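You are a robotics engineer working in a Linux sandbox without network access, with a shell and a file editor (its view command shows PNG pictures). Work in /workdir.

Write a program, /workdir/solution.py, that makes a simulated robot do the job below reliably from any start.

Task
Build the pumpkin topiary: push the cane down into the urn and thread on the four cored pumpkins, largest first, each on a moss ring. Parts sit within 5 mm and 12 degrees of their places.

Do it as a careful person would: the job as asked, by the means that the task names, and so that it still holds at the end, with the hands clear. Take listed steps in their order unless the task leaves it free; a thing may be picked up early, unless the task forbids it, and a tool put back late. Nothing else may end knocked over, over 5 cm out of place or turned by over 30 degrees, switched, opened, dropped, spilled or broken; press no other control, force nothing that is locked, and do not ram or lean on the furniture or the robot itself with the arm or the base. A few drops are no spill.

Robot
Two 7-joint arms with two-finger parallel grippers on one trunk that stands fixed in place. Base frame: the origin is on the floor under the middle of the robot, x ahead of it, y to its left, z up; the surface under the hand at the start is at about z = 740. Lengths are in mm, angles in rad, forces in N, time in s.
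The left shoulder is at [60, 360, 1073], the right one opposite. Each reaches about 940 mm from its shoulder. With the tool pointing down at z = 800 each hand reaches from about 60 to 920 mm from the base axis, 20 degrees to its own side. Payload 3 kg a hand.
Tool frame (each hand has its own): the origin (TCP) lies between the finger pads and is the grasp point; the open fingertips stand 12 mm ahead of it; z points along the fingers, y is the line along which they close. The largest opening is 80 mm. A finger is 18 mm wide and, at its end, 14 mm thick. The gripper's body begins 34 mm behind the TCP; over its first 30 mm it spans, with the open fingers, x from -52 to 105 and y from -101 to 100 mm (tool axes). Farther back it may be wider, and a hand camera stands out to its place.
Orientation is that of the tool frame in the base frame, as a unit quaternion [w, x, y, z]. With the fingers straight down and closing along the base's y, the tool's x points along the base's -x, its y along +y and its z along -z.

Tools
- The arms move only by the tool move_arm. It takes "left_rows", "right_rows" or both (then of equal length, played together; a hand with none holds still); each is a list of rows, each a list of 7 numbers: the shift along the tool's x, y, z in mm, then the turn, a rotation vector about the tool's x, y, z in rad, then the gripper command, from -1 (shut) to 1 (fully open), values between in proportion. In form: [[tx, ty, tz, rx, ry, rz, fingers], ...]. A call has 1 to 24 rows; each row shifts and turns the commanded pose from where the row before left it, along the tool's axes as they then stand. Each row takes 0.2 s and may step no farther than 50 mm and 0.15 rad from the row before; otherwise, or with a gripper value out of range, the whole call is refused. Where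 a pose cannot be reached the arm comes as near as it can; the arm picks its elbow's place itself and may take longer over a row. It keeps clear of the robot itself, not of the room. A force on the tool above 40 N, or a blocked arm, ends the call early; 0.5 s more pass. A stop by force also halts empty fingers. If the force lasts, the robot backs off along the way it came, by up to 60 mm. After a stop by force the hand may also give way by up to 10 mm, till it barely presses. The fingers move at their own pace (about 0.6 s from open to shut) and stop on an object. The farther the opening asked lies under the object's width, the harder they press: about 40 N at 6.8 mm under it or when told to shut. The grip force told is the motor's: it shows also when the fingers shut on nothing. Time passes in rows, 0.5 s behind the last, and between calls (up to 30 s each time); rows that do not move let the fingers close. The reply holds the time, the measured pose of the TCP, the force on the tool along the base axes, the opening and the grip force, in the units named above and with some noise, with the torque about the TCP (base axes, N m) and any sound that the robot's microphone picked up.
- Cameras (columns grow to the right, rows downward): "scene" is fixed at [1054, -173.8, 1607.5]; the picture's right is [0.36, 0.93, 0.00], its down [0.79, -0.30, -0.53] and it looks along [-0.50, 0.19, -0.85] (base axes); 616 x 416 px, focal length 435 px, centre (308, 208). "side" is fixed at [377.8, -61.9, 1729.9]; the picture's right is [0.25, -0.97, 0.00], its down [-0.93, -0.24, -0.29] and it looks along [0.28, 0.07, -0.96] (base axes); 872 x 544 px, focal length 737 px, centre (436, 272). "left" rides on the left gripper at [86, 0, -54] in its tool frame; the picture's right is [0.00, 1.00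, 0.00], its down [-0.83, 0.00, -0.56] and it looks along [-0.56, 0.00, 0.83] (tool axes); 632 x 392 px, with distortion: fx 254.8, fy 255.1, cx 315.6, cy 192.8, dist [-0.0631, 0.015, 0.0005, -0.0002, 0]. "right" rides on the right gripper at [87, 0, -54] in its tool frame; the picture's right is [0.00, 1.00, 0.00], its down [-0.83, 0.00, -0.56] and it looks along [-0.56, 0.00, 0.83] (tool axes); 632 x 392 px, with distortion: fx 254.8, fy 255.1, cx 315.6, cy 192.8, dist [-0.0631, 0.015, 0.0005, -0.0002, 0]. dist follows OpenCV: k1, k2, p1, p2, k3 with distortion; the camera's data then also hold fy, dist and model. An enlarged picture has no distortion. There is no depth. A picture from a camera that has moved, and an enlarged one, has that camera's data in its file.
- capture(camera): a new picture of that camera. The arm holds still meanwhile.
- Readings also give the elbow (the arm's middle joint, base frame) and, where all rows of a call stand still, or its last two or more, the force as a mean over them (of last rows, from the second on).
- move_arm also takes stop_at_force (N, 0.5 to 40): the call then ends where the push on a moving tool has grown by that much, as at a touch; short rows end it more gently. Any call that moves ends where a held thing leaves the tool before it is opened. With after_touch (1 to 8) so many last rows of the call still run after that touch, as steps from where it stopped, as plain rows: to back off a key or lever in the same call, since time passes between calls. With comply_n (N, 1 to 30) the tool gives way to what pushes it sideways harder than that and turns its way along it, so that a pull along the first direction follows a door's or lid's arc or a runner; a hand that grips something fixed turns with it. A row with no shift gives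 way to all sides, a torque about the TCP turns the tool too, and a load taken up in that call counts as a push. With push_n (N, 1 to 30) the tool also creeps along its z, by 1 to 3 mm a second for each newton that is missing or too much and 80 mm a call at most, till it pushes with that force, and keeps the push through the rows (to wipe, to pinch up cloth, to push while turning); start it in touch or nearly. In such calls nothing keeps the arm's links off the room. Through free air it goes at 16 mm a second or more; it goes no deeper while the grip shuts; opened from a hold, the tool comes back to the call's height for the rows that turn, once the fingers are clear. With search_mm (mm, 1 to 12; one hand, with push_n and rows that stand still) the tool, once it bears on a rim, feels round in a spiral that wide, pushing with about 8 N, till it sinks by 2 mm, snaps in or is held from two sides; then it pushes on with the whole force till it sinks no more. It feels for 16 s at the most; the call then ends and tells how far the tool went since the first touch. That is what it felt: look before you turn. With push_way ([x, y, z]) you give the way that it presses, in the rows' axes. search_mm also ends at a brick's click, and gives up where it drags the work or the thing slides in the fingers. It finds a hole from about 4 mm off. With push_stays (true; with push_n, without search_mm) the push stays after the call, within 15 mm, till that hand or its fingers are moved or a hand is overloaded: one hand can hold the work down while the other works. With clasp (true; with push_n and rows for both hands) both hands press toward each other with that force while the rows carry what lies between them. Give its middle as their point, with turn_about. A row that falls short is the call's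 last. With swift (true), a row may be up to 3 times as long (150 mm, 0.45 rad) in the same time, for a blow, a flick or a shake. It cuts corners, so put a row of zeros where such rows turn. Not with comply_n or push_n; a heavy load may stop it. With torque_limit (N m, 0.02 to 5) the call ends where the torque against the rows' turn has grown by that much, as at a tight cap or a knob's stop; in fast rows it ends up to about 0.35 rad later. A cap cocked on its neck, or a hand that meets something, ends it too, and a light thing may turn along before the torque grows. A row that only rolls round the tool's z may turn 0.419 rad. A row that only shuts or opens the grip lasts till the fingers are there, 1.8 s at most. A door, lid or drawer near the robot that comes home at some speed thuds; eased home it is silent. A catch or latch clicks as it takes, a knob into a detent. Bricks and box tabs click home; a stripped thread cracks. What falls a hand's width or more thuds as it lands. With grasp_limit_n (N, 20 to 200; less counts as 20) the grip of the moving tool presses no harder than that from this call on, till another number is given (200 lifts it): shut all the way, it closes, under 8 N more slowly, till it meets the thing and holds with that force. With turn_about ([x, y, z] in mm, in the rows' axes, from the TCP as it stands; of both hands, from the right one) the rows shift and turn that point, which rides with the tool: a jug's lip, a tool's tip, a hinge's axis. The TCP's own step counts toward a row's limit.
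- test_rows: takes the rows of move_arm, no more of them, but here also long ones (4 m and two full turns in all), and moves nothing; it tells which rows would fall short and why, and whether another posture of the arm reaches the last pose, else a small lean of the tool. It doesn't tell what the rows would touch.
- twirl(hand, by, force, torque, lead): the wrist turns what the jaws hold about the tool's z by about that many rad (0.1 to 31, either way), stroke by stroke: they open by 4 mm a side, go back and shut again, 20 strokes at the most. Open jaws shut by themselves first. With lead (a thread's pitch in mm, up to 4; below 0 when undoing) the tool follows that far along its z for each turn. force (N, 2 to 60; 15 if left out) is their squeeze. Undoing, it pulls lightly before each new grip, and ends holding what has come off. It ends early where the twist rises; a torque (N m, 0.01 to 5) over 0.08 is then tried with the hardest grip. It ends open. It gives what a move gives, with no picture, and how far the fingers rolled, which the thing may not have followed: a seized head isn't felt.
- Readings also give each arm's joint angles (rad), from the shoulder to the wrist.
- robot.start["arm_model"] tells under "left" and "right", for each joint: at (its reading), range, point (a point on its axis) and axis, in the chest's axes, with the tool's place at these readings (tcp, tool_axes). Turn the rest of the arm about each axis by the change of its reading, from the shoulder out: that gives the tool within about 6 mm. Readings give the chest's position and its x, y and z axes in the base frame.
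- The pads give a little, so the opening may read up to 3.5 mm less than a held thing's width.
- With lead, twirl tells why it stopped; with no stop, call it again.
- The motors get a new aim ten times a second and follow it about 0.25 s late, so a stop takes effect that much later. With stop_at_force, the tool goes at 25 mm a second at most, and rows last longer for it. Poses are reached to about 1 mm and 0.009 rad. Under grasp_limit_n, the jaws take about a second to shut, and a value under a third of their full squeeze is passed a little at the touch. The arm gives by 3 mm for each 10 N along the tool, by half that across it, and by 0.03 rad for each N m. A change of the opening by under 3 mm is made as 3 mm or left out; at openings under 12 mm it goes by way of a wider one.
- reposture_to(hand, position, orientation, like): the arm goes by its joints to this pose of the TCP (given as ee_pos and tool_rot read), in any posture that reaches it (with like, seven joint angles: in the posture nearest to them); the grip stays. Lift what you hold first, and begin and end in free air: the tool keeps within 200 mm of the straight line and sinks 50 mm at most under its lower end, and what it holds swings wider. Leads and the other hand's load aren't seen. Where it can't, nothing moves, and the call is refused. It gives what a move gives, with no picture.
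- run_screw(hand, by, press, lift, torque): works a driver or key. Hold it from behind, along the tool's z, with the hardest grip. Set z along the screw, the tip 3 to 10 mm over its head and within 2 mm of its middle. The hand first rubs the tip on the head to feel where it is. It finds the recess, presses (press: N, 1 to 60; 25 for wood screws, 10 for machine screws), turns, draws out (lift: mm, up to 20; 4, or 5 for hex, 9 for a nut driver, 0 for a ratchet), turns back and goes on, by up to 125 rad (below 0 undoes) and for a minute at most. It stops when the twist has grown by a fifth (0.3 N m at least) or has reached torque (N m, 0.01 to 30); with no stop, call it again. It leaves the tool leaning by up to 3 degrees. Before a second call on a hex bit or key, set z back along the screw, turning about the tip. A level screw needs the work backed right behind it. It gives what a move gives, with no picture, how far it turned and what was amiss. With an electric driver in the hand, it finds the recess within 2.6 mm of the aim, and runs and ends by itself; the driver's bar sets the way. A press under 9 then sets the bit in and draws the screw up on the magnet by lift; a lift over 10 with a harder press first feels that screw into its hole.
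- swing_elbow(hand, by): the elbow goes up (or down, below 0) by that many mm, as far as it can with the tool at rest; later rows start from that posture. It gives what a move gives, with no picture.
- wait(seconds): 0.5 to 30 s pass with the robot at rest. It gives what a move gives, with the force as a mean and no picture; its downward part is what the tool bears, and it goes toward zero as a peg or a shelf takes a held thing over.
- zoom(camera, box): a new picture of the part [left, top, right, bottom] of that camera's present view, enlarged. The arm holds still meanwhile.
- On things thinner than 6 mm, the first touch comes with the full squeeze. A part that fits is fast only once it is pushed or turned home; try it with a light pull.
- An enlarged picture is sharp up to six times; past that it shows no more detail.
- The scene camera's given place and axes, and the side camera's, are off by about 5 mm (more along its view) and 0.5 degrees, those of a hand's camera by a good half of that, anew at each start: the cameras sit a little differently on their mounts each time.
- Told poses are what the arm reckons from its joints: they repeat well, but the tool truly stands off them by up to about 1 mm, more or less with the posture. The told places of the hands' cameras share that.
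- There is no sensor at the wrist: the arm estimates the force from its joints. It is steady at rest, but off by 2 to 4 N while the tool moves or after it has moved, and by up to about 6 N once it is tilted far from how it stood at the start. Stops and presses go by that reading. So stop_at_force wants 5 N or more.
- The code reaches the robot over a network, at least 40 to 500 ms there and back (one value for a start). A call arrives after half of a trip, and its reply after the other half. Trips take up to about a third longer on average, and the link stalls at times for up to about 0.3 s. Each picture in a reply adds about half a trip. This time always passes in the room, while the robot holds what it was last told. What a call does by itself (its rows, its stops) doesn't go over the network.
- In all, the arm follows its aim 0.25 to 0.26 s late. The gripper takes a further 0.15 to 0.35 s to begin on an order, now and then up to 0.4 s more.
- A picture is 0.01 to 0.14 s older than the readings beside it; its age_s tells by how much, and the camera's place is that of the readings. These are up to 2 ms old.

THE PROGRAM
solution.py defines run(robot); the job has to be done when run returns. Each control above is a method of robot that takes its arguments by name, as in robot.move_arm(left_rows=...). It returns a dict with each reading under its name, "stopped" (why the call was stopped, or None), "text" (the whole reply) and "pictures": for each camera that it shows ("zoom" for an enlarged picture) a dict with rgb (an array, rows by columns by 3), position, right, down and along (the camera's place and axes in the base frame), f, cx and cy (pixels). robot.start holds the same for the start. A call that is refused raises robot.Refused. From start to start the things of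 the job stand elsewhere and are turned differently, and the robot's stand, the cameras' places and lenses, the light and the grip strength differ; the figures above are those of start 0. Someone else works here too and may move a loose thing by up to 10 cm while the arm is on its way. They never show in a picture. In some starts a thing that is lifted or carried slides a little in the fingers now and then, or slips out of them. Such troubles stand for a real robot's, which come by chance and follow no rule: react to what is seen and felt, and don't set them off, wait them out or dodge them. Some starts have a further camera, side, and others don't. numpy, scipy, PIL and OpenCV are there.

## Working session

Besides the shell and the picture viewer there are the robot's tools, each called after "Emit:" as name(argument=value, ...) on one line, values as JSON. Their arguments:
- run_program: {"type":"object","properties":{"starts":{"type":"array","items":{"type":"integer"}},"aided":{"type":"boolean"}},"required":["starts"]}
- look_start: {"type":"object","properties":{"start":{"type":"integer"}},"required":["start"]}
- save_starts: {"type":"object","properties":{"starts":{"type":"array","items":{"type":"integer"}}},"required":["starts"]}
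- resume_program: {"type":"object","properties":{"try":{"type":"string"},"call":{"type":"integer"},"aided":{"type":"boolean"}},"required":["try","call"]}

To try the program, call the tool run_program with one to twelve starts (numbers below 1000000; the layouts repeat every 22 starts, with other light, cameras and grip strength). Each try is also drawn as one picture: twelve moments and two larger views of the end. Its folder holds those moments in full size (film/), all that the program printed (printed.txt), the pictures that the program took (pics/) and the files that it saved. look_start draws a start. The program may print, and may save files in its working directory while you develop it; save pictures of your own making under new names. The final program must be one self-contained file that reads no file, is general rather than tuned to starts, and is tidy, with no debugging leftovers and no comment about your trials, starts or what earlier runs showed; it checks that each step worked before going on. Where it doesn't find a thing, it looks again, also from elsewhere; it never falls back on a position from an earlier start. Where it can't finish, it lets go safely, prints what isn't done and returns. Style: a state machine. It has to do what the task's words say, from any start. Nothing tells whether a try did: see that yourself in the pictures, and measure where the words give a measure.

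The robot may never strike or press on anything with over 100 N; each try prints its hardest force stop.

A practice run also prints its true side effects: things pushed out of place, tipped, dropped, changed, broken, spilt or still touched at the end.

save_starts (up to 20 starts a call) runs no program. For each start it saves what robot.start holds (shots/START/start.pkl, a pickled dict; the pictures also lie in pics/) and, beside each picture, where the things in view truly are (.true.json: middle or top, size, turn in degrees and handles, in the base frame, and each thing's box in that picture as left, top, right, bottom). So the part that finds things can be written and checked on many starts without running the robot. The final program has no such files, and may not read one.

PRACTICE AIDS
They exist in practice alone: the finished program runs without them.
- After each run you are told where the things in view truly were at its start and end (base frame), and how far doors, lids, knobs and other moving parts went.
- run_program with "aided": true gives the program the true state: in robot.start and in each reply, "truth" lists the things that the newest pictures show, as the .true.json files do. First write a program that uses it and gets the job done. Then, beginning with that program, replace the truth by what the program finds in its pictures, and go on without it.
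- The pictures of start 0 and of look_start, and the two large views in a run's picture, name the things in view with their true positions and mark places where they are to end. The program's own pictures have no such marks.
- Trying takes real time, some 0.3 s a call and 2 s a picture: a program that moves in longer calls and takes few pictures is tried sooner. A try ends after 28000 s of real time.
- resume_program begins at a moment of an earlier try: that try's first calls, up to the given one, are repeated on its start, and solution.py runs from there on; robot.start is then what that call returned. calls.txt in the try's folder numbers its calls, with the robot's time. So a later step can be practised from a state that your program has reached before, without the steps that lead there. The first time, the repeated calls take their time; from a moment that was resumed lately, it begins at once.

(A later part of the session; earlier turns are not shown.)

View /workdir/view/pat.png

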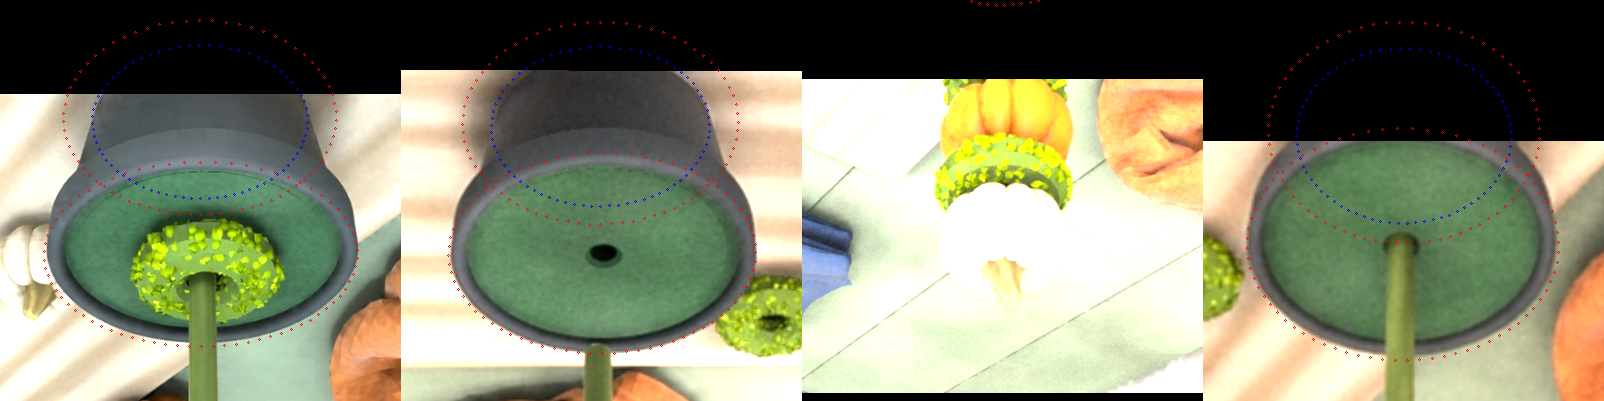

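```bash
cd /workdir; wc -l src/*.py tools/*.py; cat tools/devhook.py
```

```text
   158 src/a_geom.py
    86 src/b_vision.py
   238 src/c_parts.py
   141 src/d_survey.py
    99 src/e_cane.py
   329 src/f_arm.py
   330 src/g_plan.py
   153 src/h_look.py
   476 src/i_job.py
     6 tools/aid.py
    50 tools/base.py
     4 tools/build.py
   129 tools/collect.py
    12 tools/data.py
    85 tools/devhook.py
    19 tools/drops.py
    17 tools/exp_hand.py
    17 tools/exp_swing.py
    20 tools/fails.py
    25 tools/kin.py
    14 tools/lay.py
    20 tools/lib.py
    13 tools/mont.py
    54 tools/plantest.py
   118 tools/sim.py
    19 tools/slides.py
     8 tools/sub.py
    10 tools/tile.py
    15 tools/truth.py
    15 tools/zones.py
  2680 total
# ---- development hooks: log states, record pictures ----
import pickle as _pk, sys as _sys, time as _time, traceback as _tb
np.set_printoptions(precision=1, suppress=True, linewidth=200)
_LOG = open('log.txt', 'w', buffering=1)
_REC = []
_CTX = dict(state=None, job=None)
def log(*a): print(*a, file=_LOG)
def _truth(reply, *names):
    return [(t['name'][:6], t['centre'], t.get('tilt')) for t in reply.get('truth', []) if t['name'].startswith(names)]
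class _Spy:
    def __init__(self, robot): self.r = robot; self.start = robot.start; self.Refused = robot.Refused; self.n = 0; self.last = robot.start
    def __getattr__(self, name):
        def call(**kw):
            reply = getattr(self.r, name)(**kw); self.n += 1; self.last = reply; job = _CTX['job']
            if name in ('zoom', 'capture'):
                arm = job.arms[kw['camera'] == 'right']; pic = reply['pictures'].get('zoom') or reply['pictures'][kw['camera']]
                pic = dict(pic); pic['rgb'] = cv2.imencode('.png', pic['rgb'])[1].tobytes()
                _REC.append(dict(n=self.n, state=_CTX['state'], caller=[f.name for f in _tb.extract_stack()[-7:-1]], pic=pic, side=arm.side, mount=arm.mount.copy(), pose=(arm.pose.p, arm.pose.R),
                    loads=[None if a.load is None else (a.load.kind and a.load.kind.name, a.load.centre, a.load.axis, a.pose.p, a.pose.R) for a in job.arms],
                    hole=job.scene.hole, stacked=job.scene.stacked, truth=reply.get('truth'), lying=job.scene.lying,
                    board=job.scene.board and (job.scene.board.centre, job.scene.board.yaw),
                    part=job.part and (job.part.kind.name, job.part.centre.copy(), job.part.axis)))
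            else:
                for s in ('left', 'right'):
                    if s + '_rows' in kw or kw.get('hand') == s: _MOVES.append((self.n, s, reply[s + '_joint angles'], reply[s + '_ee_pos'], reply[s + '_tool_rot'], kw.get(s + '_rows'), reply['time_s']))
                extra = [l for l in reply['text'].split('\n') if not l.startswith(('left', 'right', 'chest', 'time', 'stops so', 'truth'))]
                if extra or reply['stopped']:
                    s = 'left' if 'left_rows' in kw else 'right'
                    log('   call', self.n, s, str(reply['stopped'])[:90], [e[:80] for e in extra if not e.startswith('stopped')], reply[s + '_ee_pos'], reply[s + '_contact_force'])
            return reply
        return call
_FITS = []; _MOVES = []; _FAILS = []
_same = same_pattern
def same_pattern(a, b):
    r = _same(a, b); _FITS.append('pat%.2f@%.1f' % same_pattern.fit); return r
_go = Crew.go
def _go2(self, arm, goal):
    try:
        _go(self, arm, goal)
    except Trouble as e:
        sc = self.planner.scene
        _FAILS.append(dict(why=str(e), side=arm.side, goal=(goal.p, goal.R), readings={k: v for k, v in arm.readings.items() if k not in ('pictures', 'truth')},
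            loads=[a.load and (a.load.kind and a.load.kind.name, a.load.centre, a.load.axis) for a in self.planner.arms],
            scene={k: v for k, v in vars(sc).items() if k not in ('grid', 'board', 'parts')}, board=sc.board and (sc.board.centre, sc.board.yaw),
            parts=[(p.kind.name, p.centre, p.axis, p.flat, p.measured) for p in sc.parts]))
        raise
Crew.go = _go2
_match = match_edges
def match_edges(view, centre, *a):
    m, f = _match(view, centre, *a); _FITS.append(f'{f:.2f}@{norm(m - centre):.1f}'); return m, f
_locate = Crew.locate
def _loc(self, *a):
    r = _locate(self, *a); _FITS.append(f'loc{r}'); return r
Crew.locate = _loc
def _wrap(name):
    f = getattr(Job, name)
    @functools.wraps(f)
    def g(self):
        _CTX['state'] = name; t = _time.process_time(); n = self.robot.n
        try:
            nxt = f(self)
        except Trouble as e:
            log(f'{n} {name} TROUBLE {e}', _FITS); del _FITS[:]; raise
        info = ''
        if name == 'survey': info = (self.scene.hole, self.scene.board, [a.mount * [1, 1, 1, 1e3, 1e3, 1e3] for a in self.arms])
        if name == 'take_stock': info = ([(p.kind.name[:2], p.centre, p.measured) for p in self.scene.parts], self.scene.lying)
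        if name == 'examine' and self.scene.parts: p = self.scene.parts[-1]; info = (self.part.kind.name[:2], self.part.centre, '->', p.kind.name[:2], p.centre, round(angle_between(p.axis, UP)), p.flat)
        if name in ('approach_part', 'approach_cane'): g_ = self.grasp; info = (self.part and (self.part.kind.name[:2], self.part.centre), g_.arm.side, 'lean', round(g_.load.lean), 'held', g_.load.centre, 'yaw', round(heading(-g_.pose.R[:, 0])))
        if name in ('pick', 'aim_cane', 'aim_part'): a = self.grasp.arm; info = (a.width, a.load.centre, a.load.axis * 57.3, 'foot', a.pose.at(a.load.foot))
        if name == 'plan_cane': info = self.scene.lying
        if name in ('check_stack', 'check_cane', 'inspect'): info = (self.scene.tip if name == 'check_cane' else '', _truth(self.robot.last, 'iron', 'garden', STACK[self.scene.stacked - 1].name[:4]))
        if name == 'insert_cane': info = self.arms[0].readings[self.grasp.arm.side + '_contact_force']
        if _FITS: info = (info, _FITS[:]); del _FITS[:]
        log(f'{n} {name} t={self.arms[0].readings["time_s"]:.0f} cpu={_time.process_time() - t:.1f}', str(info).replace('array', '').replace('np.float64', '').replace('\n', ''))
        return nxt
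    setattr(Job, name, g)
import inspect as _inspect
for _n, _f in list(vars(Job).items()):
    if callable(_f) and _n not in ('run', '__init__', 'approach', 'grip') and len(_inspect.signature(_f).parameters) == 1 and not isinstance(_f, staticmethod): _wrap(_n)
def run(robot):
    job = _CTX['job'] = Job(_Spy(robot))
    try:
        job.run()
    finally:
        _pk.dump(dict(rec=_REC, moves=_MOVES, fails=_FAILS[:6], truth=robot.start.get('truth')), open('rec.pkl', 'wb'))
```

```bash
cd /workdir; cat src/i_job.py
```

```text
# ---------------------------------------------------------------------------------------------
# The job
# ---------------------------------------------------------------------------------------------

class Job:
    """The state machine. Each state is a method that does one step, checks it and returns the next state.

    survey -> take_stock -> choose, which starts one of these and is returned to after each:
        examine
        plan_move -> approach_part -> pick -> (turn_over ->) set_down
        plan_cane -> approach_cane -> pick -> aim_cane -> insert_cane -> check_cane (<-> press_cane)
        approach_part -> pick -> aim_part -> thread -> check_stack
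    and at last inspect (<-> straighten) -> finish. A step that fails leads to recover, or to give_up.
    """

    MOST_TROUBLES = 10  # in a row, with nothing added to the topiary in between
    OVERLOOKS = ((590, 140, 1080, 0), (660, 30, 1100, -25), (600, 290, 1060, 20), (700, 200, 1120, -60))

    def __init__(self, robot):
        readings = dict(robot.start)
        self.robot = robot
        self.arms = [Arm(robot, side, readings) for side in ('left', 'right')]
        self.scene = Scene()
        self.planner = Planner(self.scene, self.arms)
        self.crew = Crew(self.planner)
        self.troubles = 0
        self.searches = 0
        self.part = None       # the part at hand; None for the cane
        self.grasp = None      # how it is taken
        self.purpose = None    # the state that follows once it is lifted
        self.unchecked = None  # the state that has yet to check what was last brought to the urn

    def run(self):
        state = self.survey
        while state is not None:
            try:
                state = state()
            except (Trouble, self.robot.Refused) as trouble:
                print(f'{state.__name__}: {trouble}')
                state = self.retry(self.recover)

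    def advance(self):
        """Starts afresh after something was added to the topiary."""
        self.troubles, self.unchecked = 0, None
        self.planner.dead_ends.clear()
        return self.choose

    def retry(self, state):
        self.troubles += 1
        return state if self.troubles <= self.MOST_TROUBLES else self.give_up

    # Finding things

    def overlook(self, arm):
        """Takes the arm above its half of the board, to another place at each search."""
        x, aside, z, turn = self.OVERLOOKS[self.searches % len(self.OVERLOOKS)]
        middle = 50.0 if self.scene.board is None else self.scene.board.centre[1]
        self.crew.make_way(arm)
        for y in np.linspace(middle + aside * arm.outward, 300 * arm.outward, 5):
            path = self.planner.route(arm, Pose(np.array([x, y, z], float), pointing(turn * arm.outward)))
            if path:
                return self.crew.travel(arm, path)
        self.searches += 1
        raise Trouble(f'the {arm.side} arm cannot get above the board')

    def survey(self):
        """Finds the board and the urn, and calibrates both hand cameras on the urn's hole."""
        views = []
        for arm in self.arms:
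            self.overlook(arm)
            views.append(arm.picture())
        self.searches += 1
        board = find_board(views)
        if board is None:
            raise Trouble('the board is not in sight')
        self.scene.board = board
        for guess in find_urns(views, board)[:3]:
            near, far = self.planner.nearest_first(guess)
            first = self.crew.calibrate(near, guess)
            second = None if first is None else self.crew.calibrate(far, first, known=first)
            if second is not None:
                self.scene.hole, self.searches = at_height((first + second) / 2, HOLE_Z), 0
                return self.take_stock
        raise Trouble("the urn's hole is not in sight")

    def take_stock(self):
        """Looks over the table for the urn, the parts, the cane and what else stands about."""
        scene, wide, near, rims = self.scene, [], [], []
        for arm in self.arms:
            self.overlook(arm)
            arm.fingers(FULL_OPENING)
            wide.append(arm.picture())
            corners = np.array([[0.05, 0.0], [0.45, 0.0], [0.05, 0.3], [0.45, 0.3]])
            near += [arm.zoom(corner * wide[-1].size, (corner + 0.5) * wide[-1].size) for corner in corners]
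            rims.append(find_rim(arm.close_up(scene.hole, 65), scene.hole, 4))
        self.searches += 1
        first = not scene.mapped
        if first:
            scene.board = find_board(wide) or scene.board
        sighted = find_parts(near, scene.board)
        for part in scene.parts:
            again = [new for new in sighted if new.kind.colour == part.kind.colour and norm(new.centre - part.centre) < 14]
            part.measured &= bool(again)
            sighted = [new for new in sighted if new not in again]
        scene.parts += sighted
        if first:
            scene.set_ground(cloth_heights(wide, scene.board, scene.parts, scene.grid))
        if not scene.standing:
            scene.lying = find_lying_cane(wide, scene.board)
        if all(rim is None for rim in rims):
            self.locate_urn(find_urns(wide, scene.board)[:3])
        return self.choose

    def locate_urn(self, guesses):
        """Finds the urn again, at one of these places or where it was."""
        scene, before = self.scene, self.scene.hole
        for guess in [*guesses, before]:
            scene.hole = at_height(guess, HOLE_Z)
            rim = self.crew.locate(self.planner.nearest_first(guess)[0], at_height(guess, URN_RIM_Z), 80,
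                                   lambda view: find_rim(view, guess, 28), ['stack'])
            if rim is not None and abs(rim[2] - URN_RIM_Z) < 5:
                scene.hole = at_height(rim, HOLE_Z) if norm((rim - before)[:2]) > 2.5 else before
                return
        raise Trouble('the urn is not in sight')

    def choose(self):
        """Decides what comes next."""
        scene, planner = self.scene, self.planner
        if scene.stacked == len(STACK):
            return self.inspect
        self.part = next((part for part in scene.parts if not part.measured), None)
        if self.part:
            return self.examine
        kinds, wanted = [part.kind for part in scene.parts], STACK[scene.stacked:]
        if any(kinds.count(kind) < wanted.count(kind) for kind in wanted) and self.searches < len(self.OVERLOOKS):
            return self.take_stock
        if not scene.standing:
            self.part = planner.in_the_way()
            return self.plan_move if self.part else self.plan_cane
        candidates = [part for part in scene.parts if part.kind is wanted[0]]
        if not candidates:
            self.unchecked = self.check_stack
            raise Trouble(f'the {wanted[0].name} is not in sight')
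        for self.part in sorted(candidates, key=lambda part: norm(part.centre - scene.hole)):
            self.grasp = planner.threading_grasp(self.part) if self.part.ready else None
            if self.grasp:
                self.purpose = self.aim_part
                return self.approach_part
        self.part = next((part for part in candidates if planner.moving_grasp(part)), candidates[0])
        return self.plan_move

    def examine(self):
        """Measures a sighted part from near by, or strikes it from the list."""
        scene, found = self.scene, self.crew.measure_part(self.part)
        scene.parts.remove(self.part)
        if found and not (scene.standing and norm((found.centre - scene.hole)[:2]) < 22):
            scene.parts = [part for part in scene.parts if norm(part.centre - found.centre) > 22] + [found]
        return self.choose

    # Picking up and putting down

    def plan_move(self):
        """Plans to lay the part, or else a neighbour that hems it in, level at a free spot."""
        nearest = sorted(self.scene.parts, key=lambda part: norm(part.centre - self.part.centre))
        for self.part in nearest[:3]:
            self.grasp = self.planner.moving_grasp(self.part)
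            if self.grasp:
                self.purpose = self.turn_over if self.grasp.load.inverted else self.set_down
                return self.approach_part
        nearest[0].measured = False
        raise Trouble('there is no room to grasp the next part')

    def approach(self):
        arm = self.grasp.arm
        self.crew.make_way(arm)
        arm.fingers(self.grasp.opening)
        self.crew.go(arm, self.grasp.approach)

    def approach_part(self):
        """Brings the open hand before the part and checks that the part is still there."""
        part, grasp = self.part, self.grasp
        self.approach()
        middle = spot_part(grasp.arm.close_up(part.centre, 50), part, 12)
        if middle is None or norm(middle - part.centre) > 4:
            part.measured = False
            raise Trouble(f'the {part.kind.name} is no longer where it was')
        shift = at_height(middle - part.centre, 0)
        part.centre, grasp.pose = part.centre + shift, grasp.pose.moved(shift)
        return self.pick

    def grip(self):
        """Moves in from the approach and shuts the fingers; returns the load."""
        grasp, arm = self.grasp, self.grasp.arm
        arm.settle(grasp.pose.back(36))
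        touched = arm.feel(grasp.pose)
        if not touched:
            arm.settle(grasp.pose)
            arm.fingers(0)
        if touched or not -4.5 < arm.width - grasp.width < 3.5:
            self.planner.dead_ends.append(grasp.pose)
            arm.fingers(grasp.opening)
            arm.glide([grasp.approach])
            raise Trouble('the hand met something on its way in' if touched else 'the fingers did not get a proper hold')
        centre = arm.pose.local(grasp.pose.at(grasp.load.centre))
        return Load(grasp.load.kind, centre * [1, 0, 1], grasp.load.axis @ grasp.pose.R.T @ arm.pose.R)

    def pick(self):
        """Grips the part or the cane and lifts it."""
        arm = self.grasp.arm
        if self.part:
            self.part.measured = False
        arm.load = self.grip()
        if self.part:
            self.scene.parts.remove(self.part)
            arm.look_at_part()
        else:
            self.scene.lying = None
        arm.glide([arm.pose.moved(10 * UP), arm.pose.moved(20 * UP), self.grasp.approach.moved(10 * UP)])
        return self.purpose

    def lay_down(self, arm):
        """Lays what the arm holds on a free spot of the board, or the cane where it was."""
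        kind = arm.load.kind
        goal = self.planner.setting_down(arm, arm.load, arm.pose.p) if kind else self.grasp.pose
        if goal is None:
            raise Trouble(f'there is no free spot for the {kind.name}')
        self.crew.make_way(arm)
        self.crew.go(arm, goal.moved(60 * UP))
        arm.settle(goal.moved(24 * UP))
        arm.feel(goal, step=3.0)
        if kind:
            self.scene.parts.append(Part(kind, at_height(arm.held_part.centre, BOARD_Z + kind.half), UP, measured=False))
        arm.release()
        arm.glide([goal.moved(30 * UP), goal.moved(70 * UP)])

    def set_down(self):
        self.lay_down(self.grasp.arm)
        return self.choose

    def turn_over(self):
        """Hands an upside-down pumpkin to the other hand, which takes it from its top."""
        giver = self.grasp.arm
        plan = self.planner.handing_over(giver)
        if plan is None:
            raise Trouble('there is no room to hand the pumpkin over')
        offer, taking = plan
        self.crew.go(giver, offer)
        giver.settle(offer)
        taking.arm.fingers(taking.opening)
        self.crew.go(taking.arm, taking.approach)
        part = giver.held_part
        middle = spot_part(taking.arm.close_up(part.centre, 50), part, 12)
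        if middle is None:
            raise Trouble('the offered pumpkin is not in sight')
        taking.pose = taking.pose.moved(middle - part.centre)
        self.grasp = taking
        taking.arm.load = self.grip()
        giver.release()
        giver.glide([giver.pose.back(35), giver.pose.back(70)])
        self.crew.park(giver)
        return self.set_down

    # The cane

    def plan_cane(self):
        """Measures the lying cane and plans its grasp, or else to move a part that hems it in."""
        scene = self.scene
        if scene.lying is None:
            raise Trouble('the cane is not in sight')
        for arm in self.planner.nearest_first(scene.lying.mean(0)):
            across = (heading(scene.lying[1] - scene.lying[0]) - arm.bearing(scene.lying.mean(0))) % 180 - 90
            places = [(across, *place[1:]) for place in CANE_VIEWS] + list(PART_VIEWS)
            ends, _ = self.crew.measure_cane(arm, scene.lying, places, 12, ['cane'])
            if ends is not None and abs(norm(ends[1] - ends[0]) - CANE_LENGTH) < 12:
                break
        else:
            raise Trouble('the cane is no longer where it was')
        if np.abs(ends[:, 2] - REST_Z).max() < 3:
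            ends[:, 2] = REST_Z
        scene.lying, self.part = ends, None
        self.grasp, self.purpose = self.planner.cane_grasp(ends), self.aim_cane
        if self.grasp:
            return self.approach_cane
        nearest = sorted(scene.parts, key=lambda part: spatial.distance.cdist([part.centre], np.linspace(*ends)).min())
        self.part = next((part for count, part in enumerate(nearest[:4])
                          if self.planner.cane_grasp(ends, nearest[:count + 1])), None)
        if self.part is None:
            raise Trouble('there is no room to grasp the cane')
        return self.retry(self.plan_move)

    def approach_cane(self):
        """Brings the open hand above the cane and checks that the cane is still there."""
        ends = self.scene.lying
        self.approach()
        view = self.grasp.arm.picture()
        traced = trace_cane(view, *ends, slack=8)
        if traced is None or np.abs((ends - view.position) @ unit(np.cross(*(traced - view.position)))).max() > 4:
            raise Trouble('the cane is no longer where it was')
        return self.pick

    def aim_cane(self):
        """Holds the cane over the hole and lines it up by the other hand's camera."""
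        scene, arm = self.scene, self.grasp.arm
        yaw = self.planner.inserting(arm, arm.load)
        if yaw is None:
            raise Trouble('the cane cannot be held over the urn')
        self.crew.go(arm, Pose.bringing(arm.load.foot, at_height(scene.hole, URN_RIM_Z + 30), arm.load.upright(yaw)))
        foot = arm.pose.at(arm.load.foot)
        ends, views = self.crew.measure_cane(self.planner.other(arm), np.array([foot, foot + 75 * UP]), SIDE_VIEWS, 40,
                                             also=[scene.hole])
        holes = [find_hole(view, scene.hole) for view in views]
        if ends is None or any(hole is None for hole in holes):
            raise Trouble("the cane's foot and the urn's hole are not both in sight")
        foot = arm.pose.local(ends[0])
        axis = unit(arm.pose.local(ends[1]) - foot)
        arm.load = Load(None, foot + axis * CANE_LENGTH / 2, axis)
        hole = np.mean(holes, axis=0)
        if norm(hole - scene.hole) > 2.5:
            scene.hole = hole
        self.crew.make_way(arm)
        arm.settle(Pose.bringing(foot, at_height(hole, FOAM_Z + 12), arm.load.upright(yaw)))
        return self.insert_cane

    def insert_cane(self):
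        """Feels the cane into the hole, pushes it down and lets go."""
        scene, arm = self.scene, self.grasp.arm
        above, height = arm.pose, arm.pose.at(arm.load.foot)[2]
        scene.standing, self.unchecked = True, self.check_cane
        if arm.feel(above.moved((FOAM_Z - 14 - height) * UP), step=2.5):
            scene.standing, self.unchecked = False, None
            arm.glide([above.moved(15 * UP)])
            print('insert_cane: the cane missed the hole')
            return self.retry(self.aim_cane)
        arm.feel(above.moved((CANE_TOP_Z - CANE_LENGTH - 5 - height) * UP), force=14.0, step=3.0)
        arm.release()
        arm.glide([arm.pose.back(30), arm.pose.back(65)])
        return self.check_cane

    def check_cane(self):
        """Checks that the cane stands in the urn, all the way down."""
        scene, arm = self.scene, self.planner.nearest_first(self.scene.hole)[0]
        whole = np.array([scene.hole, at_height(scene.hole, CANE_TOP_Z)])
        ends, _ = self.crew.measure_cane(arm, whole, SIDE_VIEWS, 14, ['stack'])
        if ends is None:
            scene.standing, self.unchecked = False, None
            raise Trouble('the cane does not stand in the urn')
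        scene.tip = self.crew.locate(arm, ends[1], 40, lambda view: find_tip(view, ends[1]), ['stack'])
        if scene.tip is None:
            raise Trouble("the cane's tip is not in sight")
        if scene.tip[2] > CANE_TOP_Z + 2.5:
            return self.retry(self.press_cane)
        return self.advance

    def press_cane(self):
        """Pushes the cane home with the shut fingertips."""
        tip, arm = self.scene.tip, self.planner.nearest_first(self.scene.hole)[0]
        above = Pose(tip + 50 * UP, pointing(arm.bearing(tip)))
        arm.fingers(0)
        self.crew.go(arm, above)
        arm.settle(above)
        arm.feel(Pose(at_height(self.scene.hole, CANE_TOP_Z), above.R), force=28.0, step=3.0)
        arm.glide([above])
        arm.fingers(FULL_OPENING)
        return self.check_cane

    # Threading

    def aim_part(self):
        """Finds the cane's tip and the part's place in the fingers, and holds the part just above the tip."""
        scene, arm = self.scene, self.grasp.arm
        top, yaw = at_height(scene.hole, CANE_TOP_Z), self.planner.threading(arm, arm.load)
        if yaw is None:
            raise Trouble('the part cannot be held over the cane')
        upright = arm.load.upright(yaw)
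        for aside in (0, 30, -30):
            self.crew.go(arm, Pose.bringing(TIP_VIEW + [0, aside, 0], top, upright))
            tip = find_tip(arm.close_up(top, 40), top)
            if tip is not None:
                break
        else:
            raise Trouble("the cane's tip is not in sight")
        self.unchecked = self.check_stack
        arm.glide(arm.pose.towards(Pose.bringing(arm.load.foot, tip + 24 * UP, upright), 30.0))
        part, (view, steady) = arm.held_part, arm.look_at_part()
        middle = spot_part(view, part, 6)
        if middle is None or not steady:
            raise Trouble(f'the {part.kind.name} has shifted in the fingers')
        arm.load.centre = arm.pose.local(view.onto(middle, part.centre))
        arm.load.pattern = surface_pattern(view, arm.held_part)
        arm.settle(Pose.bringing(arm.load.foot, tip + 15 * UP, upright))
        return self.thread

    def thread(self):
        """Threads the part, guides it down as far as the hand can follow, and lets go.

        A part that binds on the cane is let go there: lifting it would draw the cane out with it.
        """
        scene, arm = self.scene, self.grasp.arm
        load, above = arm.load, arm.pose
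        if not arm.feel(above.moved(-27 * UP), step=3.0):
            lowest = max(SEAT_Z[scene.stacked] - 1, CANE_TOP_Z - load.headroom())
            arm.feel(Pose.bringing(load.centre, at_height(scene.hole, lowest), above.R))
        elif arm.pose.at(load.foot)[2] > CANE_TOP_Z - 4 and arm.look_at_part()[1]:
            arm.glide([above.moved(20 * UP)])
            raise Trouble(f'the {load.kind.name} missed the cane')
        arm.release()
        arm.glide(arm.pose.towards(Pose(at_height(arm.pose.p, CANE_TOP_Z + 60), arm.pose.R), 20.0))
        return self.check_stack

    def check_stack(self):
        """Checks that the next part of the stack sits at its place."""
        scene, arm = self.scene, self.planner.nearest_first(self.scene.hole)[0]
        part = scene.seat(scene.stacked)
        self.unchecked = None
        for view in itertools.islice(self.crew.close_ups(arm, part.centre, 55, SIDE_VIEWS, ['stack']), 3):
            if spot_part(view, part, 10) is not None:
                scene.stacked += 1
                return self.advance
        print(f'check_stack: the {part.kind.name} is not on the cane')
        return self.retry(self.take_stock)

    def inspect(self):
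        """Checks that the topiary's top stands over the middle of the urn."""
        top, arm = self.scene.seat(-1), self.planner.nearest_first(self.scene.hole)[0]
        centre = self.crew.locate(arm, top.centre, 50, lambda view: spot_part(view, top, 14), ['stack'])
        if centre is None:
            raise Trouble('the top pumpkin is not in sight')
        if norm((centre - top.centre)[:2]) < 3:
            return self.finish
        self.grasp = self.planner.threading_grasp(Part(top.kind, centre, UP), ['stack'])
        if self.grasp is None:
            raise Trouble('there is no room to set the topiary upright')
        return self.retry(self.straighten)

    def straighten(self):
        """Takes the top pumpkin and brings it, with the cane, over the middle of the urn."""
        arm = self.grasp.arm
        self.approach()
        arm.load = self.grip()
        arm.feel(Pose.bringing(arm.load.centre, self.scene.seat(-1).centre, arm.pose.R), step=1.5)
        arm.release()
        arm.glide(arm.pose.towards(arm.pose.moved(70 * UP), 20.0))
        return self.inspect

    # Ending

    def recover(self):
        """Draws empty hands back, lays down what is held, and finds out how things stand."""
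        for arm in sorted(self.arms, key=lambda arm: arm.load is not None):
            if arm.load is None:
                self.crew.withdraw(arm)
            else:
                self.lay_down(arm)
                self.unchecked = None
        return self.unchecked or (self.survey if self.scene.hole is None else self.take_stock)

    def give_up(self):
        """Lets go of what is held, clears the hands and tells what is left to do."""
        scene = self.scene
        for arm in self.arms:
            for step in (self.lay_down, Arm.lower, Arm.release, self.crew.withdraw, self.crew.park):
                with contextlib.suppress(Trouble, self.robot.Refused):
                    if arm.load or step in (self.crew.withdraw, self.crew.park):
                        step(arm)
        left = ['push the cane down into the urn'] * (not scene.standing or self.unchecked == self.check_cane)
        left += [f'thread on the {kind.name}' for kind in STACK[scene.stacked:]]
        print('Not done: ' + ', '.join(left or ['set the topiary upright']) + '.')

    def finish(self):
        for arm in self.arms:
            self.crew.park(arm)
        print('The topiary is built.')


def run(robot):
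    Job(robot).run()
```

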